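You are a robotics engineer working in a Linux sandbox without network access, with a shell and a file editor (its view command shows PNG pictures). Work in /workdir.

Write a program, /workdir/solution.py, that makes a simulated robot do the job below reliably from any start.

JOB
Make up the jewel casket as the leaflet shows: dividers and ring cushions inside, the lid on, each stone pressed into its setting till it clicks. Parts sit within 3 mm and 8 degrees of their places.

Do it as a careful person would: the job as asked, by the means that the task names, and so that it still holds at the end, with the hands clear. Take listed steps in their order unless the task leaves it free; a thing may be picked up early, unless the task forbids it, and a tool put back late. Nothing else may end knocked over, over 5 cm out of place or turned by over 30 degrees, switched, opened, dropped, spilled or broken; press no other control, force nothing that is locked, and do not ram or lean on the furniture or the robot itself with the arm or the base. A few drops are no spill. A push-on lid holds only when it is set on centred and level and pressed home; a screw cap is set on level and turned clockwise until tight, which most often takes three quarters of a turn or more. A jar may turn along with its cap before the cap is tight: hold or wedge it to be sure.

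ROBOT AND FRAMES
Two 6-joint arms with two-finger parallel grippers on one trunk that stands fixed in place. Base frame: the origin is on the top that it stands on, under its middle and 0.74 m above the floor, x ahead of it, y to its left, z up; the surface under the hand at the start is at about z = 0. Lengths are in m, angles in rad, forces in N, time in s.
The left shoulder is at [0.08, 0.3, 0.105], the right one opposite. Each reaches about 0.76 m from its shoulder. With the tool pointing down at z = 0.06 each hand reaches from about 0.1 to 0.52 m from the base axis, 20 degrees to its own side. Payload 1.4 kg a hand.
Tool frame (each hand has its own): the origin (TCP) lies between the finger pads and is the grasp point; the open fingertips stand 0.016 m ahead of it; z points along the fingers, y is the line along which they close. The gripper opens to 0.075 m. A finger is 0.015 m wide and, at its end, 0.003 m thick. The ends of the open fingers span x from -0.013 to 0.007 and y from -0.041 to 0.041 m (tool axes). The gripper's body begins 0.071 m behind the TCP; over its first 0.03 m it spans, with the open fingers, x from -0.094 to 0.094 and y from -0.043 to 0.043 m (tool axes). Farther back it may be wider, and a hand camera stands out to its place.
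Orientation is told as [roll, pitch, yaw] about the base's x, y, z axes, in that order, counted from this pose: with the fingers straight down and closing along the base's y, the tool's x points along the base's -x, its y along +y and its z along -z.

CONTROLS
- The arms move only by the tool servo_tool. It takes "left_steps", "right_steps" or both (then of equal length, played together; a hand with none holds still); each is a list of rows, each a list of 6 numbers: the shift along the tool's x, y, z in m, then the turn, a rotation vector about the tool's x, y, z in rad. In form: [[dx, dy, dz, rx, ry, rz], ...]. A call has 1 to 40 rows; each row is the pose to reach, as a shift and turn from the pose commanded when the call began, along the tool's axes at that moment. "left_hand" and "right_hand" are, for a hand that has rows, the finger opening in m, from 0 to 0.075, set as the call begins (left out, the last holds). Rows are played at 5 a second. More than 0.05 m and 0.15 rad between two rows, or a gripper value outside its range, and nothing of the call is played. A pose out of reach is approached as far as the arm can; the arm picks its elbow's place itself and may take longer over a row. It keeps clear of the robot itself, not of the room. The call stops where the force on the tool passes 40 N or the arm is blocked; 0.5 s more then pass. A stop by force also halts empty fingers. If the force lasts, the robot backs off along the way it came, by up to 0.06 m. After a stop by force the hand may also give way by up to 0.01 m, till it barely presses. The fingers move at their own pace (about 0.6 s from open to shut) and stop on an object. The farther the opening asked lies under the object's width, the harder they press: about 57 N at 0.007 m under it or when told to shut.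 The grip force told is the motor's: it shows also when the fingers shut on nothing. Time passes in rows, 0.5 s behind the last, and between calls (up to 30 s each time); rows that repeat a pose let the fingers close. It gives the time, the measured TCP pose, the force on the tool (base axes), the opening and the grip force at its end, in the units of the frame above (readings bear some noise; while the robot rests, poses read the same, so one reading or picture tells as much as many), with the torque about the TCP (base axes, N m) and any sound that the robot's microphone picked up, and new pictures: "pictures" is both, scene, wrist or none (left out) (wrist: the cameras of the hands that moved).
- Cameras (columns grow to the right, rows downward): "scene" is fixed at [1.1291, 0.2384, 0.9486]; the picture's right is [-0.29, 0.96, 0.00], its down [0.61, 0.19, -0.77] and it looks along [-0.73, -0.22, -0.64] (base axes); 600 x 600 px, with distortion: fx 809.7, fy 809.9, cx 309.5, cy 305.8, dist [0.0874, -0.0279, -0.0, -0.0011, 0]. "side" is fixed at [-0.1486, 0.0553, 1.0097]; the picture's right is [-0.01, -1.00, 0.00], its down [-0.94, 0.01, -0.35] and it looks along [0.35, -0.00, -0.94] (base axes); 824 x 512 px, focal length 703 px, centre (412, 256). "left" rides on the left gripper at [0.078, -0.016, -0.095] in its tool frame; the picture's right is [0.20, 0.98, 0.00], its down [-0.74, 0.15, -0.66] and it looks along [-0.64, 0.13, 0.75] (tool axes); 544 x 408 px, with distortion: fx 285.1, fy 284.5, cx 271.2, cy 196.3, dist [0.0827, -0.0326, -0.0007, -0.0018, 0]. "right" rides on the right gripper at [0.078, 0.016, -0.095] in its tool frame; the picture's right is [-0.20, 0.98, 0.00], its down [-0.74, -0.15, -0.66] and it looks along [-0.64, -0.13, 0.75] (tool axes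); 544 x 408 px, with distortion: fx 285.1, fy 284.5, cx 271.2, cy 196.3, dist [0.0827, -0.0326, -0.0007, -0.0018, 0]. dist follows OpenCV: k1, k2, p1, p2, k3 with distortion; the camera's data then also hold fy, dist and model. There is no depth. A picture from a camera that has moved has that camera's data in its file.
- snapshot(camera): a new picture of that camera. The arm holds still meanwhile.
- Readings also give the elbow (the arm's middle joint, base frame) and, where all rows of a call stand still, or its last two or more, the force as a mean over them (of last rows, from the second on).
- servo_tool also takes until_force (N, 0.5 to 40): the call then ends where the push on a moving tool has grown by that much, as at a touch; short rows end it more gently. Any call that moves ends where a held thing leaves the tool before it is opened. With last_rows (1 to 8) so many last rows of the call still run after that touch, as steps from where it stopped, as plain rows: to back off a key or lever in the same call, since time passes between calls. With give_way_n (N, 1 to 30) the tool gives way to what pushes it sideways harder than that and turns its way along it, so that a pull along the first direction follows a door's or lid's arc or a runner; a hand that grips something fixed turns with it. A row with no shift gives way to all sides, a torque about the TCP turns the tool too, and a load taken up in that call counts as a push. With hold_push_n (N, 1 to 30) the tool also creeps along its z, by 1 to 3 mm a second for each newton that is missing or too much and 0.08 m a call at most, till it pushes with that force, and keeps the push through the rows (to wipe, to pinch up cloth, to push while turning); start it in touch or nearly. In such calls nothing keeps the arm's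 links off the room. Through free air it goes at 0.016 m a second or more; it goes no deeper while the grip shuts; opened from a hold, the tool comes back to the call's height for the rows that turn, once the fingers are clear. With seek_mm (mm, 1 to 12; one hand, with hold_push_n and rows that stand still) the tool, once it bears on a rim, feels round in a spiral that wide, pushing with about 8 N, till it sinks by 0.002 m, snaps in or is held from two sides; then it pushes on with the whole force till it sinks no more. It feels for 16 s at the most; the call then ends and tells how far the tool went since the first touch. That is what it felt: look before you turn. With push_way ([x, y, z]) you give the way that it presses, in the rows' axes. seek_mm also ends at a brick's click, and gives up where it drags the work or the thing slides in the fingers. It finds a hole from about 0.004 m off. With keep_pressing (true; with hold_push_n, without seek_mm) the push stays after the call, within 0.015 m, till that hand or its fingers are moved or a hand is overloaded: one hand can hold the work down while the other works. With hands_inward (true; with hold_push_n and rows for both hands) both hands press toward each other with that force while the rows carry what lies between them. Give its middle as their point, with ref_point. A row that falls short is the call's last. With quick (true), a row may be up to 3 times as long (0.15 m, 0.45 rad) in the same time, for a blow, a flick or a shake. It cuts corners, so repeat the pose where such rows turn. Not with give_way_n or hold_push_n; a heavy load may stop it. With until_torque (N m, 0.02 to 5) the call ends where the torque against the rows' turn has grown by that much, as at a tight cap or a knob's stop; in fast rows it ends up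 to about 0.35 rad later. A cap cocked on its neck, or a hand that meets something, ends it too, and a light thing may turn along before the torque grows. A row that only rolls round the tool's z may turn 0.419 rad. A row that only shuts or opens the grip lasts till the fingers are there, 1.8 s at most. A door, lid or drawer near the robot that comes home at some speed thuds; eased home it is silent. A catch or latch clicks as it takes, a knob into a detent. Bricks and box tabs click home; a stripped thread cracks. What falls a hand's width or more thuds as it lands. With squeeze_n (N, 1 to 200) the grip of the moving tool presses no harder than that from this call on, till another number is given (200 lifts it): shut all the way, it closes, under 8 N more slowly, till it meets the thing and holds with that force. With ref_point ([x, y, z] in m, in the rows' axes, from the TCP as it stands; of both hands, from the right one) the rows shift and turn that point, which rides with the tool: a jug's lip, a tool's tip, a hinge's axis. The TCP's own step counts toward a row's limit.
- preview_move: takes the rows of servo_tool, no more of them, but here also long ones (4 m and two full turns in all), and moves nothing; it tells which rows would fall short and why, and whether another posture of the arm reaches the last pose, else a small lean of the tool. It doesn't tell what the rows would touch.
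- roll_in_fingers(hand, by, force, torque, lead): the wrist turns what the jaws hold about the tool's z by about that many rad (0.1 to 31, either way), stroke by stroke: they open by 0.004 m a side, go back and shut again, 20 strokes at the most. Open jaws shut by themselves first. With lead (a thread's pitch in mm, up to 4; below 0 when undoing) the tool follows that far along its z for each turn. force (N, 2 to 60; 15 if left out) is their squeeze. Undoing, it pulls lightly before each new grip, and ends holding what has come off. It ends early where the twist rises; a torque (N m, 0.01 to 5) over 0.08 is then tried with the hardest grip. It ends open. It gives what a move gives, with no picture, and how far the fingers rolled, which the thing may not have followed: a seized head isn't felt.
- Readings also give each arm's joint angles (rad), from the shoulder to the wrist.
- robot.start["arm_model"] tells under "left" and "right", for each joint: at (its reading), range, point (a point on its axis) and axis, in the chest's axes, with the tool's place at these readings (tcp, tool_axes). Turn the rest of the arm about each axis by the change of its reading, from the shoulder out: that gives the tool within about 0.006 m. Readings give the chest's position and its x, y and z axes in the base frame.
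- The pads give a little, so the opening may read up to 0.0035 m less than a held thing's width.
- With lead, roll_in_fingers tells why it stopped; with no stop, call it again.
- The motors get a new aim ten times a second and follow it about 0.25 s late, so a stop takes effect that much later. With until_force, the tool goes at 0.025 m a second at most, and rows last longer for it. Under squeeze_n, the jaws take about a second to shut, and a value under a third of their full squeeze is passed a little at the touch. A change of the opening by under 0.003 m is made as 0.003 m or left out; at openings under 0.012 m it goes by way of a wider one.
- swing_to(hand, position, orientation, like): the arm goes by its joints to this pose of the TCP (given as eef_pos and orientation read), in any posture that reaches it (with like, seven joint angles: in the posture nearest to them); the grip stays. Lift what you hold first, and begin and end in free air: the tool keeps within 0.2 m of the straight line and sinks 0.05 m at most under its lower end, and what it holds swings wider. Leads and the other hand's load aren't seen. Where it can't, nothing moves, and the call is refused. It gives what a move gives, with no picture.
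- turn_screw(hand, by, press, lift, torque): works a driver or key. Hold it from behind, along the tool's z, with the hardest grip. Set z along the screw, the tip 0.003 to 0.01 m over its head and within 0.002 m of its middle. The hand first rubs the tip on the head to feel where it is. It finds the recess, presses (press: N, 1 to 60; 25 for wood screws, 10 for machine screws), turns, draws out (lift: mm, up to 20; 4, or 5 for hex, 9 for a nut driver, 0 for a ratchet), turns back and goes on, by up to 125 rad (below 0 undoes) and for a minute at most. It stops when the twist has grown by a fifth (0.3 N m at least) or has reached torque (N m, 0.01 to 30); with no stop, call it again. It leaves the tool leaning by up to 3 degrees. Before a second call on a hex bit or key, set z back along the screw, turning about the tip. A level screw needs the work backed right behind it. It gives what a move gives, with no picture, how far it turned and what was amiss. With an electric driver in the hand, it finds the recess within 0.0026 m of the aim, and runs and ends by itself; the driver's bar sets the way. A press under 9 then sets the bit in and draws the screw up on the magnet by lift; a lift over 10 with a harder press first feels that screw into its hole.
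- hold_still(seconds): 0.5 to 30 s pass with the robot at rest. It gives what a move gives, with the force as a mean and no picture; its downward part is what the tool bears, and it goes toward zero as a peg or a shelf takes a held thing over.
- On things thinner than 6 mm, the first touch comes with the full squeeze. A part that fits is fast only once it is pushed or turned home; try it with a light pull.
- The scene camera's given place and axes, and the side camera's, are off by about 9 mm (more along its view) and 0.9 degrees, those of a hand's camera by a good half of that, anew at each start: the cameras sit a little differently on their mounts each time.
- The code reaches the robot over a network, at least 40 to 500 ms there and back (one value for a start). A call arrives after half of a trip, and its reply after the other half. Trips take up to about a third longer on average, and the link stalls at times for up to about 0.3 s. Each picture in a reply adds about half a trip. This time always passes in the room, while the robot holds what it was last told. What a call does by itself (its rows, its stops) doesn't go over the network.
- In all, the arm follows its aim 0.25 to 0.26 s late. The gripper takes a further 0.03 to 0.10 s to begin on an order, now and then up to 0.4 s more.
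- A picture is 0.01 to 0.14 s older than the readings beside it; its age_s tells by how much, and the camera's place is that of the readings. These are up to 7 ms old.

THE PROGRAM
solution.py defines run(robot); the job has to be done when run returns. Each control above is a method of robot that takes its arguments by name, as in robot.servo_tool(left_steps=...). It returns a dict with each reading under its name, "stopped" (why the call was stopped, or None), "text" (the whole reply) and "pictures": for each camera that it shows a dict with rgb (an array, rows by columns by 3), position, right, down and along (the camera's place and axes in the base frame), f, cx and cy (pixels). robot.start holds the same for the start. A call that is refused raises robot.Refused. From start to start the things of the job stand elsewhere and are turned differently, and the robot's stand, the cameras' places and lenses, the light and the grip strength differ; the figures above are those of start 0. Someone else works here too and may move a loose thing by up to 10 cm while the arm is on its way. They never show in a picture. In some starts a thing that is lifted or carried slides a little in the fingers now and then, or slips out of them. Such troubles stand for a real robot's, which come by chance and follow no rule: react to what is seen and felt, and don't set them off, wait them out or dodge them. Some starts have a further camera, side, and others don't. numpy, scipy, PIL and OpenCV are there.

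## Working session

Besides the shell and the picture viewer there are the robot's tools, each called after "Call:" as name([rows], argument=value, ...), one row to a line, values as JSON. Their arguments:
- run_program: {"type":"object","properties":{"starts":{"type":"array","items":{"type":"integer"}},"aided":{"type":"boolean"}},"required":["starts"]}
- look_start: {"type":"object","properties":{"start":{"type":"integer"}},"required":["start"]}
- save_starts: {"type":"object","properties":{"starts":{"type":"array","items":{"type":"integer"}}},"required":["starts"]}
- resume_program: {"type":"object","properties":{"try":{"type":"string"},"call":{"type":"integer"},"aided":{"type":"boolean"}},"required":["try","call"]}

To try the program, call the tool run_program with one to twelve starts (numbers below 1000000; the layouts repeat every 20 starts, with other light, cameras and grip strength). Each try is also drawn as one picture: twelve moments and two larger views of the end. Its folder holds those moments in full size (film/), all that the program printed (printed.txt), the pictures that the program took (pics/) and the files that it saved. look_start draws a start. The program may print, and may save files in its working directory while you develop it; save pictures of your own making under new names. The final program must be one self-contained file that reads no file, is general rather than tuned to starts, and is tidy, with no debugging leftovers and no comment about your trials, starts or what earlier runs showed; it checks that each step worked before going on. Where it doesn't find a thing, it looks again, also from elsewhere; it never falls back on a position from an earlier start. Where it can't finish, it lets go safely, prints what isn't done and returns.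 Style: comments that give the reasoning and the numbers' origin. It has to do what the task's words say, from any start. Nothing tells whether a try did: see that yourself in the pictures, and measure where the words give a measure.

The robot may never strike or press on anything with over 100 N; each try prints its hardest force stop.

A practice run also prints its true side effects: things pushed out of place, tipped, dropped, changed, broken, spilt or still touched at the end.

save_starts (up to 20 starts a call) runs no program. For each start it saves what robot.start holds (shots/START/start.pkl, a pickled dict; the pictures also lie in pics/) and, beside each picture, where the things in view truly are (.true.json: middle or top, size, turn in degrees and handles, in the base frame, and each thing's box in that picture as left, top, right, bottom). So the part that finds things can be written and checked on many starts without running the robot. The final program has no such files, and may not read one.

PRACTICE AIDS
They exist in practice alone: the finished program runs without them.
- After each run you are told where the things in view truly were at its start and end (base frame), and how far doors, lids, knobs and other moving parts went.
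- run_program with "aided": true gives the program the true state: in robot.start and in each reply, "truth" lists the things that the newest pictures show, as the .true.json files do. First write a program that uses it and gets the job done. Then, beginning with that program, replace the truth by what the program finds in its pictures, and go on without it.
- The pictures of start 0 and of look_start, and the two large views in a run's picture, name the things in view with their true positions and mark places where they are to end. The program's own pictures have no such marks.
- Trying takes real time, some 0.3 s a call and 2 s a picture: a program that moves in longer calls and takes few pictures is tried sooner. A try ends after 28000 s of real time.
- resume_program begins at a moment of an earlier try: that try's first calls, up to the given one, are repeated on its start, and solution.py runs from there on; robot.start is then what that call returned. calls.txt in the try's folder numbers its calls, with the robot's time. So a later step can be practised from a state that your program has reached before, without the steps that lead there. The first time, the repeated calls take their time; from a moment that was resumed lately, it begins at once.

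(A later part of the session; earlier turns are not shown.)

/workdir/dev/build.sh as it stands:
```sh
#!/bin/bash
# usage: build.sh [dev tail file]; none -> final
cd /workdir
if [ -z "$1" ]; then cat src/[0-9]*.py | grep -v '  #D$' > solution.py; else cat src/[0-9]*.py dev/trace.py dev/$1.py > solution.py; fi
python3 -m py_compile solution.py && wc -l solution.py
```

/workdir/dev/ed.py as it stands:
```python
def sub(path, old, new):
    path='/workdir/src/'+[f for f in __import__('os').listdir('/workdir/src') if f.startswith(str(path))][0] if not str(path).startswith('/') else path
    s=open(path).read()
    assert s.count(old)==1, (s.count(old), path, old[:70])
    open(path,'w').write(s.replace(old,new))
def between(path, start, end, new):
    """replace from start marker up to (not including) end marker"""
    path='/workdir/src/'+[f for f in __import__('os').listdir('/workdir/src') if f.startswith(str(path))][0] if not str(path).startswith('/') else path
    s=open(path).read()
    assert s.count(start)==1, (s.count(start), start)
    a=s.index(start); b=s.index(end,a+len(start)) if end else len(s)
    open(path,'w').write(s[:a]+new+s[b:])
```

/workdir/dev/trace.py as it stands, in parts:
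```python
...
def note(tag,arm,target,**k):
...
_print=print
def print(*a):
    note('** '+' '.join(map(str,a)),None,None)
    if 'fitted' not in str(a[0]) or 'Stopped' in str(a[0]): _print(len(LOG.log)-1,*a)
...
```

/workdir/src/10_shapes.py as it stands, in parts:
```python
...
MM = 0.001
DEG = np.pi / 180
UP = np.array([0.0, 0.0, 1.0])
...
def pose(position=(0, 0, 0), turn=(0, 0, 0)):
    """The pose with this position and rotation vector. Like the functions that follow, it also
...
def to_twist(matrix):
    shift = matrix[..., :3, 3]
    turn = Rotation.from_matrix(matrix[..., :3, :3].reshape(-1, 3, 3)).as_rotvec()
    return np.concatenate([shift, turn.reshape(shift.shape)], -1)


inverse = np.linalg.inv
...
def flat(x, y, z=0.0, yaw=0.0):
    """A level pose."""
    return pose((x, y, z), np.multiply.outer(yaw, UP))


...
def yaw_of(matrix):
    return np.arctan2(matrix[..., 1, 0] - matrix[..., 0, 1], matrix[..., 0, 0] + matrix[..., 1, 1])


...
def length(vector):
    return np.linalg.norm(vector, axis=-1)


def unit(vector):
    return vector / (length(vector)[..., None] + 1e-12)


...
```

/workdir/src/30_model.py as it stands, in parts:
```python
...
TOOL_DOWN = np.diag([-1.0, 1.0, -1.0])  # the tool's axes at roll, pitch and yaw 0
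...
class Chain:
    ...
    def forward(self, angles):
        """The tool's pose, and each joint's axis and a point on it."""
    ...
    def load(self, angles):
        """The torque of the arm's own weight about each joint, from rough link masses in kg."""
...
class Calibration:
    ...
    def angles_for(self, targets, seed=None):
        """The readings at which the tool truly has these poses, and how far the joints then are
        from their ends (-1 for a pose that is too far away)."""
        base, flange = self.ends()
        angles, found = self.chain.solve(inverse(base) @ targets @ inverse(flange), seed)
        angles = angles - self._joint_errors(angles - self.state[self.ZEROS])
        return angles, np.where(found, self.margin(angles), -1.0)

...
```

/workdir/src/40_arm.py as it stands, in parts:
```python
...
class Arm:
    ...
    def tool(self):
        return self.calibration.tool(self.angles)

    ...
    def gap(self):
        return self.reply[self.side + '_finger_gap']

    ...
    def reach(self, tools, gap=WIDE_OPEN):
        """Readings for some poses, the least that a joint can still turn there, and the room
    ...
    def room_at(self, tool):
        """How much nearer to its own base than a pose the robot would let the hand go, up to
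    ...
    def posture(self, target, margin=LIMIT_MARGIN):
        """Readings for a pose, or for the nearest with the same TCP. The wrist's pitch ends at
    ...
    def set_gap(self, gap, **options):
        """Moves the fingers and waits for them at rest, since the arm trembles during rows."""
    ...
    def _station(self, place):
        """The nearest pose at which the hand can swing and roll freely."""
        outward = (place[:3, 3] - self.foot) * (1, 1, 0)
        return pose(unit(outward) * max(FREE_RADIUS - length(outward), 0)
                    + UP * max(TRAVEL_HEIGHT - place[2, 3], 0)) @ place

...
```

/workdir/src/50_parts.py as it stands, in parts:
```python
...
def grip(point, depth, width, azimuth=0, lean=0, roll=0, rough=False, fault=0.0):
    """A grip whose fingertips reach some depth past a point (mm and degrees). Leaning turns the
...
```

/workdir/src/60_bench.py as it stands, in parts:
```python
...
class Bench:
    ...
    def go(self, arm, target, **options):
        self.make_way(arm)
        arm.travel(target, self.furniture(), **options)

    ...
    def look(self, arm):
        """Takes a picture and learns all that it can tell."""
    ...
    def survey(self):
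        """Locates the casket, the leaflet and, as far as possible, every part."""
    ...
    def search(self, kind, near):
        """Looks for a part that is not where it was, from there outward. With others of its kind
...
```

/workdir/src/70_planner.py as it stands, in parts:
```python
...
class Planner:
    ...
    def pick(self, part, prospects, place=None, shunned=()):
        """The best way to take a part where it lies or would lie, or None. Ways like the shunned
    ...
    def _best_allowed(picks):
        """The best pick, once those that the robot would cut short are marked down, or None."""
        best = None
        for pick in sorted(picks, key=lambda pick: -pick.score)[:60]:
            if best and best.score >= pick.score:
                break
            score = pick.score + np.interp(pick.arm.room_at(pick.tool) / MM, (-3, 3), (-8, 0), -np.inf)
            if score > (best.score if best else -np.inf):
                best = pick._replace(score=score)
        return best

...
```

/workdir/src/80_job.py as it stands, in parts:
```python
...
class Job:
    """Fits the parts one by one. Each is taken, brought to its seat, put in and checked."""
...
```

```bash
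cd /workdir; cat > tmp/e1.py <<'EOF'
import sys; sys.path.insert(0,'/workdir/dev')
from ed import *
between(40,"    def room_at(self, tool):","    def posture(",'''    def room_at(self, tool):
        """How much nearer to its own base than a pose the robot would let the hand go, up to
        4 mm. Where the estimate leaves a doubt, the robot is asked; but only from near by, since
        the preview starts from the command, which the arm's sag sets off from the readings."""
        outs = np.array([60, 50, 40, 30, 20, 12, 8, 4, 0, -4]) * MM
        if length(tool[:3, 3] - self.tool[:3, 3]) > 0.12 or self.reach(tool[None], 0.02)[2][0] > 0.016:
            return -outs[-1]
        outward = unit((tool[:3, 3] - self.foot) * (1, 1, 0))
        approach = pose(np.outer(outs, outward) + np.outer(np.maximum(1.7 * outs - 0.03, 0), UP)) @ tool
        stations = [self.posture(self._station(place)) for place in (self.tool, tool)]
        places = self.chain.forward(np.vstack([self.angles, np.linspace(*stations, 4),
                                               self.calibration.angles_for(approach)[0]]))[0]
        rows = to_twist(inverse(places[0]) @ places[1:])
        text = self.robot.preview_move(**{self.side + '_steps': rows.tolist()})['text']
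        short = re.search(r'\\(row (\\d+):.*?short by ([\\d.]+) m', text)
        note('      preview', None, None, az=round((yaw_of(tool @ pose(turn=(0, np.pi, 0))) / DEG) % 360), rp=np.round(Rotation.from_matrix(tool[:3, :3] @ TOOL_DOWN).as_euler('xyz', degrees=True)), short=short and short.groups())  #D
        if short is None:
            return -outs[-1]
        return -outs[max(int(short[1]) - 5, 0)] - float(short[2])

''')
EOF
python3 tmp/e1.py; bash dev/build.sh x6
```

```text
2593 solution.py
```

Call:
run_program(starts=[25], aided=true)

```text
start 25: the program ran to its end; ended at 1822 s after 2805 calls; force stops 0; side effects: none; picture: runs/030_start25/film.png
truly, at the start (base frame, m): long divider middle [0.18, 0.102, 0.023], turned -90.0 degrees; short divider middle [0.275, 0.037, 0.023], turned 0.0 degrees; short divider middle [0.275, 0.092, 0.023], turned 0.0 degrees; ring cushion middle [0.384, 0.226, 0.018], turned -50.0 degrees; ring cushion middle [0.222, 0.201, 0.022], turned -115.0 degrees; casket lid middle [0.384, -0.433, 0.023], turned 16.0 degrees; round turquoise stone middle [0.144, 0.02, 0.019], turned -163.0 degrees; round turquoise stone middle [0.126, -0.355, 0.007], turned 74.0 degrees; round turquoise stone middle [0.258, -0.323, 0.019], turned 68.0 degrees; round turquoise stone middle [0.187, -0.422, 0.007], turned -169.0 degrees; oval carnelian stone middle [0.126, -0.133, 0.007], turned 105.0 degrees; oval carnelian stone middle [0.245, -0.39, 0.019], turned -122.0 degrees; square lapis stone middle [0.338, -0.073, 0.019], turned -174.0 degrees; square lapis stone middle [0.213, -0.378, 0.019], turned -83.0 degrees; round amethyst stone middle [0.156, -0.424, 0.007], turned -47.0 degrees; nail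 brush middle [0.412, 0.6, 0.177], turned -90.0 degrees
truly, at the end (base frame, m): long divider middle [0.18, 0.102, 0.023], turned -90.0 degrees; short divider middle [0.275, 0.037, 0.023], turned 0.0 degrees; short divider middle [0.275, 0.092, 0.023], turned 0.0 degrees; ring cushion middle [0.384, 0.226, 0.018], turned -50.0 degrees; ring cushion middle [0.222, 0.201, 0.022], turned -115.0 degrees; casket lid middle [0.384, -0.433, 0.023], turned 16.0 degrees; round turquoise stone middle [0.144, 0.02, 0.019], turned -163.0 degrees; round turquoise stone middle [0.126, -0.355, 0.007], turned 74.0 degrees; round turquoise stone middle [0.258, -0.323, 0.019], turned 68.0 degrees; round turquoise stone middle [0.187, -0.422, 0.007], turned -169.0 degrees; oval carnelian stone middle [0.126, -0.133, 0.007], turned 105.0 degrees; oval carnelian stone middle [0.245, -0.39, 0.019], turned -122.0 degrees; square lapis stone middle [0.338, -0.073, 0.019], turned -174.0 degrees; square lapis stone middle [0.213, -0.378, 0.019], turned -83.0 degrees; round amethyst stone middle [0.156, -0.424, 0.007], turned -47.0 degrees; nail brush middle [0.412, 0.6, 0.177], turned -90.0 degrees
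foot [-208.8 -202.8    0.0] turquoise [-140.6 -256.9    7.0]
361 no sure grip was found
708 no sure grip was found
1052 no sure grip was found
1412 no sure grip was found
1757 no sure grip was found
2100 no sure grip was found
2452 no sure grip was found
2800 no sure grip was found
calls 2806 pics 123 cpu 338
```

```bash
cd /workdir; sed -n 1,400p runs/030_start25/trace.txt | cut -c1-200 | awk 'NR<=110'
```

```text
   0     mount side=right share=0.91 at=[ 76.6  18.5 -88.6]
   0     mount side=left share=0.86 at=[ 74.1 -16.9 -93.1]
   3     mount side=right share=0.88 at=[ 76.6  18.4 -88.6]
   6     track r d[-2.8 -3.5  1.8] r[ 1.5 -1.2 -0.2] at[-14 -14 171] n=217 share=0.94
  11     mount side=left share=0.94 at=[ 74.1 -17.1 -93.1]
  11     track l d[-1.6 -6.7 -0.1] r[ 2.8 -0.8 -0.1] at[-14  43 163] n=247 share=0.97
  16     track r d[ 1.1 -0.4 -3.2] r[-0.1 -0.4  0.1] at[-132  173  156] n=148 share=0.93
  19     track r d[ 0.3  0.7 -0.6] r[ 0.1 -0.1  0.1] at[ -73 -291  157] n=94 share=0.86
  22     track r d[ 0.2 -0.7 -0.6] r[ 0.2  0.2 -0.1] at[  19 -202  162] n=159 share=0.98
  25     track r d[-0.6  0.0  1.1] r[ 0.2  0.0 -0.0] at[-69 172 157] n=98 share=0.91
  29     track r d[-1.5 -0.7 -0.0] r[-0.1  0.3 -0.0] at[  19 -300  160] n=51 share=0.67
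  32     track r d[ 0.6 -0.7 -0.5] r[-0.2 -0.1 -0.0] at[-197    0  158] n=150 share=0.84
  35     track r d[0.1 0.6 0.3] r[-0.0  0.0 -0.1] at[  9  86 161] n=211 share=0.95
  39     track l d[ 5.2 -1.9  0.6] r[-0.2 -0.3  0.2] at[ 26 299 161] n=50 share=0.78
  39     new kind=turquoise at=[-120.8  118.4   19.0]
  39     glimpse kind=long divider at=[-84.4 193.0  23.0]
  39     glimpse kind=long divider at=[ -5.1 137.1  23.0]
  39     glimpse kind=short divider at=[ -5.1 137.1  23.0]
  39     glimpse kind=long divider at=[  1.0 192.0  23.0]
  39     glimpse kind=short divider at=[  1.0 192.0  23.0]
  39     new kind=cushion at=[-43.8 300.3  21.8]
  39     new kind=long divider at=[-84.6 200.3  22.8]
  39     new kind=short divider at=[ 13.5 190.7  23.0]
  39     new kind=short divider at=[ 14.6 134.6  23.0]
  39     new kind=turquoise at=[ -77.7 -323.5    7.0]
  39     new kind=turquoise at=[  -7.4 -224.8   19.0]
  39     new kind=carnelian at=[ -20.5 -292.0   19.0]
  39     new kind=lapis at=[ -52.6 -280.0   19.0]
  39     new kind=lid at=[ 124.8 -336.8   18.1]
  39     new kind=carnelian at=[-139.0  -36.2    7.0]
  39     new kind=lapis at=[72.5 22.8 19.0]
  39     new kind=turquoise at=[-140.6 -256.9    7.0]
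  39     new kind=amethyst at=[-109.5 -325.8    7.0]
  39     new kind=cushion at=[120.1 325.3   9.8]
  39 take kind=turquoise at=[-140.6 -256.9    7.0]
  39   pick r d[ 98.6 -42.1 107.3] r[-16.0 -10.2  47.2] at[ -41 -303  158] est[-140.6 -256.9    7.0] y0 t0 true[-139 -257    7] y74 t0 score=2.27 lean=18 gap=21.5
  42   short text=row 5 (row 5: the arm would meet the robot's body; short by 0.007 m and 0.0 rad)
right joints allow a turn about the tool's z of: 
  44     track r d[ 0.2  0.1 -0.1] r[ 0.0 -0.0  0.1] at[-134 -259   73] n=45 share=0.96
  44     locate kind=turquoise planes=[36] cost=10 margin=40 tilt=0
  45       preview az=278 rp=[ -0.0  18.0 -82.0] short=('9', '0.017')
  46       preview az=278 rp=[ -0.0  24.0 -82.0] short=('9', '0.016')
  47       preview az=278 rp=[ -0.0  18.0 -82.0] short=('9', '0.017')
  48       preview az=278 rp=[ -0.0  24.0 -82.0] short=('9', '0.016')
  49       preview az=271 rp=[ -0.0  24.0 -89.0] short=('9', '0.021')
  50       preview az=278 rp=[ -0.0  12.0 -82.0] short=('9', '0.02')
  51       preview az=263 rp=[ -0.0  24.0 -97.0] short=('8', '0.004')
  52       preview az=271 rp=[ -0.0  18.0 -89.0] short=('9', '0.021')
  53       preview az=278 rp=[ -0.0  12.0 -82.0] short=('9', '0.02')
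  54       preview az=256 rp=[   0.0   24.0 -104.0] short=('8', '0.007')
  55       preview az=263 rp=[ -0.0  18.0 -97.0] short=('8', '0.004')
  56       preview az=271 rp=[ -0.0  12.0 -89.0] short=('9', '0.022')
  57       preview az=271 rp=[ -0.0  30.0 -89.0] short=('9', '0.02')
  58       preview az=271 rp=[ -0.0  36.0 -89.0] short=('9', '0.018')
  59       preview az=286 rp=[ -6.0  12.0 -74.0] short=('9', '0.011')
  60       preview az=271 rp=[ -0.0  30.0 -89.0] short=('9', '0.02')
  61       preview az=279 rp=[ -6.0  18.0 -82.0] short=('9', '0.014')
  62       preview az=272 rp=[ -6.0  18.0 -89.0] short=('9', '0.015')
  63       preview az=278 rp=[ -0.0  30.0 -82.0] short=('9', '0.016')
  64       preview az=272 rp=[ -6.0  24.0 -89.0] short=('9', '0.015')
  65       preview az=279 rp=[ -6.0  12.0 -82.0] short=('9', '0.014')
  66       preview az=271 rp=[ -0.0  36.0 -89.0] short=('9', '0.018')
  67       preview az=264 rp=[ -6.0  24.0 -97.0] short=('9', '0.016')
  68       preview az=272 rp=[ -6.0  30.0 -89.0] short=('9', '0.014')
  69       preview az=279 rp=[ -6.0  24.0 -82.0] short=('9', '0.014')
  70       preview az=279 rp=[-12.0  12.0 -82.0] short=('9', '0.011')
  71       preview az=269 rp=[  6.0  24.0 -89.0] short=('8', '0.006')
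  72       preview az=263 rp=[ -0.0  30.0 -97.0] short=('8', '0.004')
  73       preview az=265 rp=[ -6.0  30.0 -97.0] short=('9', '0.017')
  74       preview az=286 rp=[-12.0   6.0 -74.0] short=('9', '0.009')
  75       preview az=257 rp=[  -6.0   24.0 -104.0] short=('9', '0.021')
  76       preview az=276 rp=[  6.0  36.0 -82.0] short=('9', '0.018')
  77       preview az=269 rp=[  6.0  30.0 -89.0] short=('8', '0.006')
  78       preview az=270 rp=[  6.0  18.0 -89.0] short=('8', '0.007')
  79       preview az=269 rp=[  6.0  36.0 -89.0] short=('8', '0.005')
  80       preview az=63 rp=[ 12.0 -24.0  61.0] short=('5', '0.003')
  83   short text=row 5 (row 5: the arm would meet the robot's body; short by 0.011 m and 0.0 rad)
right joints allow a turn about the tool's z of: 
  85     track r d[ 0.2 -0.2  0.0] r[-0.0  0.0 -0.1] at[-129 -262   72] n=40 share=0.85
  85     locate kind=turquoise planes=[36, 36] cost=20 margin=40 tilt=0
  86       preview az=278 rp=[ -0.0  18.0 -82.0] short=('9', '0.019')
  87       preview az=278 rp=[ -0.0  24.0 -82.0] short=('9', '0.017')
  88       preview az=278 rp=[ -0.0  18.0 -82.0] short=('9', '0.019')
  89       preview az=278 rp=[ -0.0  24.0 -82.0] short=('9', '0.017')
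  90       preview az=270 rp=[ -0.0  24.0 -90.0] short=('9', '0.021')
  91       preview az=278 rp=[ -0.0  12.0 -82.0] short=('9', '0.021')
  92       preview az=263 rp=[ -0.0  24.0 -97.0] short=('8', '0.004')
  93       preview az=270 rp=[ -0.0  18.0 -90.0] short=('9', '0.022')
  94       preview az=278 rp=[ -0.0  12.0 -82.0] short=('9', '0.021')
  95       preview az=255 rp=[   0.0   24.0 -105.0] short=('8', '0.008')
  96       preview az=263 rp=[ -0.0  18.0 -97.0] short=('8', '0.004')
  97       preview az=270 rp=[ -0.0  12.0 -90.0] short=('9', '0.022')
  98       preview az=270 rp=[ -0.0  30.0 -90.0] short=('9', '0.021')
  99       preview az=270 rp=[ -0.0  36.0 -90.0] short=('9', '0.019')
 100       preview az=286 rp=[ -6.0  12.0 -75.0] short=('9', '0.012')
 101       preview az=270 rp=[ -0.0  30.0 -90.0] short=('9', '0.021')
 102       preview az=279 rp=[ -6.0  18.0 -82.0] short=('9', '0.015')
 103       preview az=278 rp=[ -0.0  30.0 -82.0] short=('9', '0.017')
 104       preview az=271 rp=[ -6.0  18.0 -90.0] short=('9', '0.016')
 105       preview az=272 rp=[ -6.0  24.0 -90.0] short=('9', '0.016')
 106       preview az=270 rp=[ -0.0  36.0 -90.0] short=('9', '0.019')
 107       preview az=278 rp=[ -6.0  12.0 -82.0] short=('9', '0.015')
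 108       preview az=264 rp=[ -6.0  24.0 -97.0] short=('9', '0.017')
 109       preview az=272 rp=[ -6.0  30.0 -90.0] short=('9', '0.016')
 110       preview az=279 rp=[ -6.0  24.0 -82.0] short=('9', '0.016')
 111       preview az=279 rp=[-12.0  12.0 -82.0] short=('9', '0.015')
 112       preview az=269 rp=[  6.0  24.0 -90.0] short=('8', '0.007')
 113       preview az=264 rp=[ -6.0  30.0 -97.0] short=('9', '0.017')
 114       preview az=263 rp=[ -0.0  30.0 -97.0] short=('8', '0.004')
 115       preview az=286 rp=[-12.0   6.0 -75.0] short=('9', '0.012')
```

```bash
cd /workdir; cat > tmp/q.py <<'EOF'
import pickle,numpy as np,sys
np.set_printoptions(suppress=True,linewidth=200,precision=3)
for run,idx in (('030_start25',[40,41,42,43,45,68]),):
    L,V,O=pickle.load(open(f'/workdir/runs/{run}/log.pkl','rb'))
    for i in idx:
        n,k,o,_=L[i]
        print(i,n,{a:(np.array(b).shape if 'steps' in a else b) for a,b in k.items()})
        if i in(42,68): print(np.array(k['right_steps']))
        print('   ',o.get('right_eef_pos'),o.get('right_orientation'),o.get('right_finger_gap'))
        if i in(42,68): print(o['text'][:900])
L,V,O=pickle.load(open(f'/workdir/runs/029_start25/log.pkl','rb'))
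for i,(n,k,o,_) in enumerate(L):
    if i>=33 and n!='preview_move': print(i,n,o.get('right_eef_pos'),o.get('right_orientation'),o.get('right_finger_gap'),[x for x in o if 'reach' in x])
    if n=='preview_move' and len(k['right_steps'])==15: print(np.array(k['right_steps']))
EOF
python3 tmp/q.py
```

```text
40 servo_tool {'left_steps': (9, 6)}
    [0.2226, -0.3999, 0.1591] [-0.016, 0.021, -0.611] 0.0749
41 servo_tool {'right_steps': (5, 6), 'right_hand': 0.075}
    [0.1841, -0.3987, 0.1187] [-0.007, 0.306, -1.042] 0.0749
42 servo_tool {'right_steps': (5, 6)}
[[ 0.011 -0.006  0.013  0.004  0.014  0.003]
 [ 0.021 -0.011  0.027  0.007  0.028  0.006]
 [ 0.032 -0.017  0.04   0.011  0.042  0.01 ]
 [ 0.043 -0.022  0.054  0.015  0.057  0.013]
 [ 0.053 -0.028  0.067  0.019  0.071  0.016]]
    [0.1302, -0.3541, 0.0764] [-0.03, 0.379, -1.063] 0.0749
time_s: 89.3
left_eef_pos: [0.2399, 0.4004, 0.1595]
left_orientation: [-0.025, -0.039, 0.58]
left_ft_force: [0.9, -0.6, -0.3]
left_moment: [-0.01, 0.02, 0.0]
left_finger_gap: 0.0749
left_gripper_force: 0.0
left_joint angles: [-0.536, -0.113, 0.0, 1.791, 1.426, 1.548, 0.042]
left_elbow: [0.0519, 0.2949, 0.3669]
right_eef_pos: [0.1302, -0.3541, 0.0764]
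right_orientation: [-0.03, 0.379, -1.063]
right_ft_force: [1.8, -0.7, 0.2]
right_moment: [0.02, 0.02, 0.0]
right_finger_gap: 0.0749
right_gripper_force: 0.0
right_joint angles: [-0.848, -0.166, 0.0, 2.307, 1.375, 1.52, 0.199]
right_elbow: [0.0449, -0.282, 0.3653]
right hand out of reach, approached as far as the arm can: row 5 (row 5: the arm would meet the robot's body; short by 0.007 m and 0.0 rad)
right joints allow a turn about the tool's z of: [0.175, 0.0]
chest position: [0.0001, -0.0001, 0.105]
chest axes: [[1.0, 0.0, 0.0], [0.0, 1.0,
43 hold_still {'seconds': 0.5}
    [0.1301, -0.354, 0.0763] [-0.028, 0.379, -1.065] 0.0749
45 preview_move {'right_steps': (14, 6)}
    None None None
68 preview_move {'right_steps': (14, 6)}
[[-0.046  0.028 -0.064 -0.026 -0.067 -0.009]
 [-0.046  0.025 -0.063 -0.09  -0.041  0.13 ]
 [-0.047  0.022 -0.064 -0.154 -0.014  0.268]
 [-0.049  0.019 -0.065 -0.218  0.015  0.406]
 [-0.047  0.015 -0.04  -0.111  0.195  0.448]
 [-0.045  0.012 -0.02  -0.111  0.195  0.448]
 [-0.043  0.009 -0.001 -0.111  0.196  0.448]
 [-0.04   0.006  0.018 -0.111  0.196  0.448]
 [-0.038  0.003  0.038 -0.111  0.197  0.448]
 [-0.032  0.001  0.044 -0.111  0.197  0.447]
 [-0.028 -0.001  0.046 -0.111  0.197  0.447]
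 [-0.025 -0.002  0.047 -0.111  0.198  0.447]
 [-0.021 -0.003  0.048 -0.111  0.198  0.447]
 [-0.018 -0.005  0.05  -0.112  0.198  0.447]]
    None None None
right hand would fall short: row 9, 10, 11, 12, 13, 14 (row 9: the arm would meet the robot's body; short by 0.014 m and 0.0 rad; no clear posture reaches the last pose from here)
33 servo_tool [0.2759, -0.0157, 0.1616] [0.066, -0.021, -0.386] 0.0749 []
34 hold_still [0.2765, -0.016, 0.1619] [0.068, -0.021, -0.387] 0.0749 []
35 snapshot None None None []
36 servo_tool [0.2233, -0.3997, 0.1605] [-0.028, 0.025, -0.616] 0.0749 []
37 servo_tool [0.2233, -0.3994, 0.1605] [-0.028, 0.025, -0.615] 0.0749 []
38 hold_still [0.2233, -0.3994, 0.1605] [-0.028, 0.025, -0.615] 0.0749 []
39 snapshot None None None []
40 servo_tool [0.2232, -0.3994, 0.1605] [-0.028, 0.025, -0.615] 0.0749 []
41 servo_tool [0.1677, -0.417, 0.1189] [0.014, 0.33, -1.419] 0.0185 []
42 servo_tool [0.1411, -0.3869, 0.0695] [-0.143, 0.548, -1.506] 0.0185 []
43 hold_still [0.141, -0.3871, 0.0694] [-0.143, 0.55, -1.51] 0.0185 []
44 snapshot None None None []
45 servo_tool [0.1687, -0.4178, 0.1161] [-0.03, 0.415, -1.461] 0.0185 []
46 servo_tool [0.1854, -0.401, 0.1193] [-0.028, 0.229, -0.974] 0.0185 []
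47 servo_tool [0.1299, -0.357, 0.0553] [-0.033, 0.229, -0.963] 0.0185 ['right hand out of reach, approached as far as the arm can']
48 hold_still [0.1299, -0.3569, 0.0553] [-0.033, 0.229, -0.963] 0.0185 []
49 snapshot None None None []
```

```bash
cd /workdir; cat > dev/x7.py <<'EOF'
def experiment(robot):
    job=Job(robot); b=job.bench; b.survey(); arm=b.arms[0]
    place=flat(-.1394,-.2571,0)
    u=unit((place[:3,3]-arm.foot)*(1,1,0))
    t=place@grip((0,0,7),.4,14,275,30,-6).pose
    def ask(tag,q,**k):
        T0=arm.chain.forward(arm.angles)[0]
        try: _print(tag,len(q),robot.r.preview_move(right_steps=to_twist(inverse(T0)@arm.chain.forward(np.array(q))[0]).tolist(),**k)['text'][22:150].replace("the arm would meet the robot's body",'body'))
        except Exception as e: _print(tag,'EXC',str(e)[:200])
    Q=lambda ds,zs:list(arm.calibration.angles_for(pose((np.outer(ds,u)+np.outer(zs,UP))*MM)@t)[0])
    def tests(**k):
        st=list(np.linspace(*[arm.posture(arm._station(p)) for p in (arm.tool,t)],4))
        ask('st+diag %s %s'%(round(arm.gap*1e3),k),st+Q([60,50,40,30,20,12,8,4,0,-4,-8,-12],[72,55,38,21,4,0,0,0,0,0,0,0]),**k)
    b.go(arm,pose((.012,-.03,.045))@t,gap=.0182); b.look(arm); tests(); tests(right_hand=.075)
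    for g in (.0215,.03,.075):
        arm.set_gap(g); tests()
    tests(right_hand=.0182)
EOF
bash dev/build.sh x7
```

```text
2595 solution.py
```

Call:
run_program(starts=[25], aided=true)

```text
start 25: the program ran to its end; ended at 114 s after 59 calls; force stops 0; side effects: none; picture: runs/031_start25/film.png
truly, at the start (base frame, m): long divider middle [0.18, 0.102, 0.023], turned -90.0 degrees; short divider middle [0.275, 0.037, 0.023], turned 0.0 degrees; short divider middle [0.275, 0.092, 0.023], turned 0.0 degrees; ring cushion middle [0.384, 0.226, 0.018], turned -50.0 degrees; ring cushion middle [0.222, 0.201, 0.022], turned -115.0 degrees; casket lid middle [0.384, -0.433, 0.023], turned 16.0 degrees; round turquoise stone middle [0.144, 0.02, 0.019], turned -163.0 degrees; round turquoise stone middle [0.126, -0.355, 0.007], turned 74.0 degrees; round turquoise stone middle [0.258, -0.323, 0.019], turned 68.0 degrees; round turquoise stone middle [0.187, -0.422, 0.007], turned -169.0 degrees; oval carnelian stone middle [0.126, -0.133, 0.007], turned 105.0 degrees; oval carnelian stone middle [0.245, -0.39, 0.019], turned -122.0 degrees; square lapis stone middle [0.338, -0.073, 0.019], turned -174.0 degrees; square lapis stone middle [0.213, -0.378, 0.019], turned -83.0 degrees; round amethyst stone middle [0.156, -0.424, 0.007], turned -47.0 degrees; nail brush middle [0.412, 0.6, 0.177], turned -90.0 degrees
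truly, at the end (base frame, m): long divider middle [0.18, 0.102, 0.023], turned -90.0 degrees; short divider middle [0.275, 0.037, 0.023], turned 0.0 degrees; short divider middle [0.275, 0.092, 0.023], turned 0.0 degrees; ring cushion middle [0.384, 0.226, 0.018], turned -50.0 degrees; ring cushion middle [0.222, 0.201, 0.022], turned -115.0 degrees; casket lid middle [0.384, -0.433, 0.023], turned 16.0 degrees; round turquoise stone middle [0.144, 0.02, 0.019], turned -163.0 degrees; round turquoise stone middle [0.126, -0.355, 0.007], turned 74.0 degrees; round turquoise stone middle [0.258, -0.323, 0.019], turned 68.0 degrees; round turquoise stone middle [0.187, -0.422, 0.007], turned -169.0 degrees; oval carnelian stone middle [0.126, -0.133, 0.007], turned 105.0 degrees; oval carnelian stone middle [0.245, -0.39, 0.019], turned -122.0 degrees; square lapis stone middle [0.338, -0.073, 0.019], turned -174.0 degrees; square lapis stone middle [0.213, -0.378, 0.019], turned -83.0 degrees; round amethyst stone middle [0.156, -0.424, 0.007], turned -47.0 degrees; nail brush middle [0.412, 0.6, 0.177], turned -90.0 degrees
st+diag 18 {} 16 short: row 16 (row 16: body; short by 0.007 m and 0.0 rad; no clear posture reaches the last pose
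st+diag 18 {'right_hand': 0.075} 16 short: row 16 (row 16: body; short by 0.007 m and 0.0 rad; no clear posture reaches the last pose
st+diag 22 {} 16 short: row 15, 16 (row 15: body; short by 0.004 m and 0.0 rad; no clear posture reaches the last 
st+diag 30 {} 16 short: row 14, 15, 16 (row 14: body; short by 0.005 m and 0.0 rad; no clear posture reaches the l
st+diag 75 {} 16 short: row 9, 10, 11, 12, 13, 14, 15, 16 (row 9: body; short by 0.008 m and 0.0 rad; no clear pos
st+diag 75 {'right_hand': 0.0182} 16 short: row 9, 10, 11, 12, 13, 14, 15, 16 (row 9: body; short by 0.008 m and 0.0 rad; no clear pos
calls 54 pics 16 cpu 9
```

```bash
cd /workdir; cat > tmp/e1.py <<'EOF'
import sys; sys.path.insert(0,'/workdir/dev')
from ed import *
between(40,"    def room_at(self, tool):","        outward = unit((tool[:3, 3] - self.foot)",'''    def room_at(self, tool, gap):
        """How much nearer to its own base than a pose the robot would let the hand go, up to
        4 mm. Where the estimate leaves a doubt, the robot is asked. Its preview takes the present
        sag and opening of the hand, so it only tells from near by and with about that gap."""
        outs = np.array([60, 50, 40, 30, 20, 12, 8, 4, 0, -4]) * MM
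        if (length(tool[:3, 3] - self.tool[:3, 3]) > 0.12 or abs(self.gap - gap) > 0.013
                or self.reach(tool[None], gap)[2][0] > 0.016):
            return -outs[-1]
''')
sub(40,"        return -outs[max(int(short[1]) - 5, 0)] - float(short[2])\n","        return (self.gap - gap) / 2 - outs[max(int(short[1]) - 5, 0)] - float(short[2])\n")
sub(70,"pick.arm.room_at(pick.tool) / MM","pick.arm.room_at(pick.tool, pick.gap) / MM")
EOF
python3 tmp/e1.py; bash dev/build.sh x6
```

```text
2594 solution.py
```

Call:
run_program(starts=[25], aided=true)

```text
start 25: the program ran to its end; ended at 199 s after 131 calls; force stops 0; side effects: none; picture: runs/032_start25/film.png
truly, at the start (base frame, m): long divider middle [0.18, 0.102, 0.023], turned -90.0 degrees; short divider middle [0.275, 0.037, 0.023], turned 0.0 degrees; short divider middle [0.275, 0.092, 0.023], turned 0.0 degrees; ring cushion middle [0.384, 0.226, 0.018], turned -50.0 degrees; ring cushion middle [0.222, 0.201, 0.022], turned -115.0 degrees; casket lid middle [0.384, -0.433, 0.023], turned 16.0 degrees; round turquoise stone middle [0.144, 0.02, 0.019], turned -163.0 degrees; round turquoise stone middle [0.126, -0.355, 0.007], turned 74.0 degrees; round turquoise stone middle [0.258, -0.323, 0.019], turned 68.0 degrees; round turquoise stone middle [0.187, -0.422, 0.007], turned -169.0 degrees; oval carnelian stone middle [0.126, -0.133, 0.007], turned 105.0 degrees; oval carnelian stone middle [0.245, -0.39, 0.019], turned -122.0 degrees; square lapis stone middle [0.338, -0.073, 0.019], turned -174.0 degrees; square lapis stone middle [0.213, -0.378, 0.019], turned -83.0 degrees; round amethyst stone middle [0.156, -0.424, 0.007], turned -47.0 degrees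; nail brush middle [0.412, 0.6, 0.177], turned -90.0 degrees
truly, at the end (base frame, m): long divider middle [0.18, 0.102, 0.023], turned -90.0 degrees; short divider middle [0.275, 0.037, 0.023], turned 0.0 degrees; short divider middle [0.275, 0.092, 0.023], turned 0.0 degrees; ring cushion middle [0.384, 0.226, 0.018], turned -50.0 degrees; ring cushion middle [0.222, 0.201, 0.022], turned -115.0 degrees; casket lid middle [0.384, -0.433, 0.023], turned 16.0 degrees; round turquoise stone middle [0.144, 0.02, 0.019], turned -163.0 degrees; round turquoise stone middle [0.325, -0.235, 0.019], turned 85.0 degrees; round turquoise stone middle [0.258, -0.323, 0.019], turned 68.0 degrees; round turquoise stone middle [0.187, -0.422, 0.007], turned -169.0 degrees; oval carnelian stone middle [0.126, -0.133, 0.007], turned 105.0 degrees; oval carnelian stone middle [0.245, -0.39, 0.019], turned -122.0 degrees; square lapis stone middle [0.338, -0.073, 0.019], turned -174.0 degrees; square lapis stone middle [0.213, -0.378, 0.019], turned -83.0 degrees; round amethyst stone middle [0.156, -0.424, 0.007], turned -47.0 degrees; casket body middle [0.265, -0.098, 0.029], turned -90.0 degrees
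foot [-208.8 -202.8    0.0] turquoise [-139.8 -255.7    7.0]
106 taken True 12.5
126 set down [  59.2 -136.7   19.0]
calls 132 pics 23 cpu 33
```

```bash
cd /workdir; grep -v preview runs/032_start25/trace.txt | sed -n 34,100p | cut -c1-220; grep -c preview runs/032_start25/trace.txt
```

```text
  38     new kind=turquoise at=[-140.6 -256.9    7.0]
  38     new kind=amethyst at=[-109.7 -325.6    7.0]
  38     new kind=long divider at=[-85.4 200.4  23.0]
  42     track l d[ 5.6 -1.9  0.6] r[-0.2 -0.3  0.2] at[ 27 300 160] n=48 share=0.76
  42     new kind=cushion at=[119.5 325.3   9.8]
  42 take kind=turquoise at=[-139.8 -255.7    7.0]
  42   pick r d[ 95.5 -43.9 109.3] r[-15.7 -10.0  47.0] at[ -44 -304  160] est[-139.8 -255.7    7.0] y0 t0 true[-139 -257    7] y74 t0 score=2.4 lean=18 gap=21.5
  45   short text=row 5 (row 5: the arm would meet the robot's body; short by 0.012 m and 0.017 rad)
right joints allow a turn about the tool's z of
  47     track r d[ 0.6 -0.4 -0.0] r[-0.0 -0.1 -0.1] at[-129 -261   73] n=43 share=0.91
  47     locate kind=turquoise planes=[36] cost=9 margin=29 tilt=0
  47   pick r d[ 9.5 -0.2 22.6] r[ 2.2  0.2 22.1] at[-129 -261   73] est[-139.3 -257.0    7.0] y30 t0 true[-139 -257    7] y74 t0 score=2.44 lean=18 gap=21.5
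  52     mount side=right share=0.62 at=[ 76.6  18.4 -88.6]
  52     track r d[-0.1  0.0  0.0] r[ 0.0  0.0 -0.1] at[-138 -260   52] n=36 share=0.88
  52     casket lid=True n=0 share=0.0 at=[ 0.0  0.0 40.0  0.0  0.0 90.0]
  52     locate kind=turquoise planes=[36, 36] cost=32 margin=29 tilt=0
  68   pick r d[-1.1 -0.8  1.5] r[ 7.0 -4.7 -9.2] at[-138 -260   52] est[-139.3 -257.1    7.0] y-0 t0 true[-139 -257    7] y74 t0 score=-0.89 lean=13 gap=18.2
  73     mount side=right share=0.7 at=[ 76.6  18.5 -88.5]
  73     track r d[ 0.5 -0.2 -0.1] r[-0.0 -0.1 -0.0] at[-134 -260   52] n=40 share=0.87
  73     casket lid=True n=0 share=0.0 at=[ 0.0  0.0 40.0  0.0  0.0 90.0]
  73     locate kind=turquoise planes=[36, 36, 36] cost=62 margin=2 tilt=0
  87   pick r d[2.8 0.3 1.6] r[ 0.0 -0.1 -0.1] at[-134 -260   52] est[-139.4 -257.6    7.0] y-0 t0 true[-139 -257    7] y74 t0 score=-0.86 lean=13 gap=18.2
  92     mount side=right share=0.74 at=[ 76.6  18.5 -88.5]
  92     track r d[ 0.2 -0.1  0.0] r[-0.0 -0.1 -0.0] at[-134 -259   53] n=40 share=0.85
  92     casket lid=True n=0 share=0.0 at=[ 0.0  0.0 40.0  0.0  0.0 90.0]
  92     locate kind=turquoise planes=[36, 36, 36, 33] cost=66 margin=0 tilt=18
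  93   pick r d[ 2.1 -0.9 -0.0] r[ 4.8 -2.3 -0.2] at[-134 -259   53] est[-139.0 -256.3    8.8] y-103 t18 true[-139 -257    7] y74 t0 score=1.9 lean=24 gap=18.2
  95       lower r d[-0.6  0.0  8.6] r[-0.0 -0.3 -0.0] F[ 0.7 -0.9  0.5] sunk=2.9 aside=[0.0 0.0 0.0]
  96       lower r d[-0.1 -0.2  6.3] r[-0.2  0.1 -0.0] F[-0.2  0.1 -0.3] sunk=2.3 aside=[0.0 0.0 0.0]
  97       lower r d[ 0.3 -0.2  4.8] r[-0.3  0.0 -0.0] F[ 0.3 -0.8 -0.3] sunk=1.5 aside=[0.0 0.0 0.0]
  98       lower r d[-1.0  0.4  2.3] r[0.0 0.1 0.0] F[ 0.9 -0.2  2.3] sunk=2.6 aside=[0.0 0.0 0.0]
  99       lower r d[-1.2  0.5  1.7] r[0.2 0.2 0.1] F[-1.1 -1.1  2.9] sunk=0.5 aside=[0.0 0.0 0.0]
 100       lower r d[-1.3  0.5  1.3] r[0.5 0.7 0.1] F[-0.6 -0.4  2.5] sunk=0.5 aside=[0.0 0.0 0.0]
 101       lower r d[-2.2  0.9 -0.3] r[-0.1 -0.1 -0.1] F[ 0.3 -0.3  2.8] sunk=1.5 aside=[0.0 0.0 0.0]
 103       gap want=0.0 before=12.5 now=12.5
 103   closed r d[-2.3  0.9 -0.4] r[-0.2 -0.1 -0.0] at[-139 -257   22] gap=12.5 width=14.0
 105     track r d[-0.4  0.2  0.2] r[-0.0  0.0  0.0] at[-139 -257   22] n=35 share=0.81
 105     casket lid=True n=0 share=0.0 at=[ 0.0  0.0 40.0  0.0  0.0 90.0]
 105     in hand planes=17 cost=13
 105   hold est[-141.3 -256.7    9.3] y-103 t18 true[-141 -258    7] y72 t0 slid=[ 0.1 -0.1  0.4  0.2 -3.1  0.1] gap=12.5
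 106 ** taken True 12.5
 106 set down r d[-199.0 -114.9    7.3] r[-18.9   1.5 -13.4] at[-137 -259   39] tilt=0 on_mat=True
 112     track r d[ 0.7 -0.7 -0.9] r[-0.1 -0.1 -0.1] at[  63 -144   62] n=79 share=0.82
 112     casket lid=True n=0 share=0.0 at=[ 0.0  0.0 40.0  0.0  0.0 90.0]
 112     in hand planes=27 cost=39
 112   hold est[  61.3 -139.9   49.5] y-90 t0 true[  62 -140   48] y85 t18 slid=[ 0.6  0.1  0.6 -0.1  5.2 -0.0] gap=12.5
 114       lower r d[0.3 0.3 7.4] r[ 0.1  0.2 -0.1] F[-0.9  0.6  1.1] sunk=3.3 aside=[0.0 0.0 0.0]
 115       lower r d[0.9 0.5 5.4] r[0.0 0.1 0.1] F[ 2.1 -0.3  0.6] sunk=1.9 aside=[0.0 0.0 0.0]
 116       lower r d[0.1 0.4 3.9] r[ 0.0 -0.2  0.0] F[ 2.1 -1.0  2.2] sunk=1.5 aside=[0.0 0.0 0.0]
 117       lower r d[0.0 0.2 3.7] r[ 0.1 -0.2 -0.0] F[0.1 0.4 2.8] sunk=0.2 aside=[0.0 0.0 0.0]
 118       lower r d[-0.0  0.4  3.6] r[ 0.1 -0.2 -0.1] F[-0.8  0.0  2.7] sunk=0.1 aside=[0.0 0.0 0.0]
 119       lower r d[0.0 0.5 3.5] r[ 0.1 -0.1  0.1] F[ 0.0 -0.2  2.7] sunk=0.1 aside=[0.0 0.0 0.0]
 120       lower r d[0.1 0.1 3.7] r[ 0.1 -0.1 -0.0] F[1.0 0.4 3.2] sunk=-0.2 aside=[0.0 0.0 0.0]
 123       gap want=18.5 before=18.5 now=18.5
 126     track r d[ 0.1 -0.2 -0.2] r[ 0.0  0.0 -0.1] at[  61 -143   61] n=84 share=0.86
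 126     casket lid=True n=0 share=0.0 at=[ 0.0  0.0 40.0  0.0  0.0 90.0]
 126 ** set down [  59.2 -136.7   19.0]
 131     track r d[-0.2 -0.6 -0.1] r[0.0 0.1 0.1] at[  59 -143  114] n=146 share=0.85
 131     casket lid=True n=0 share=0.0 at=[ 0.0  0.0 40.0  0.0  0.0 90.0]
31
```

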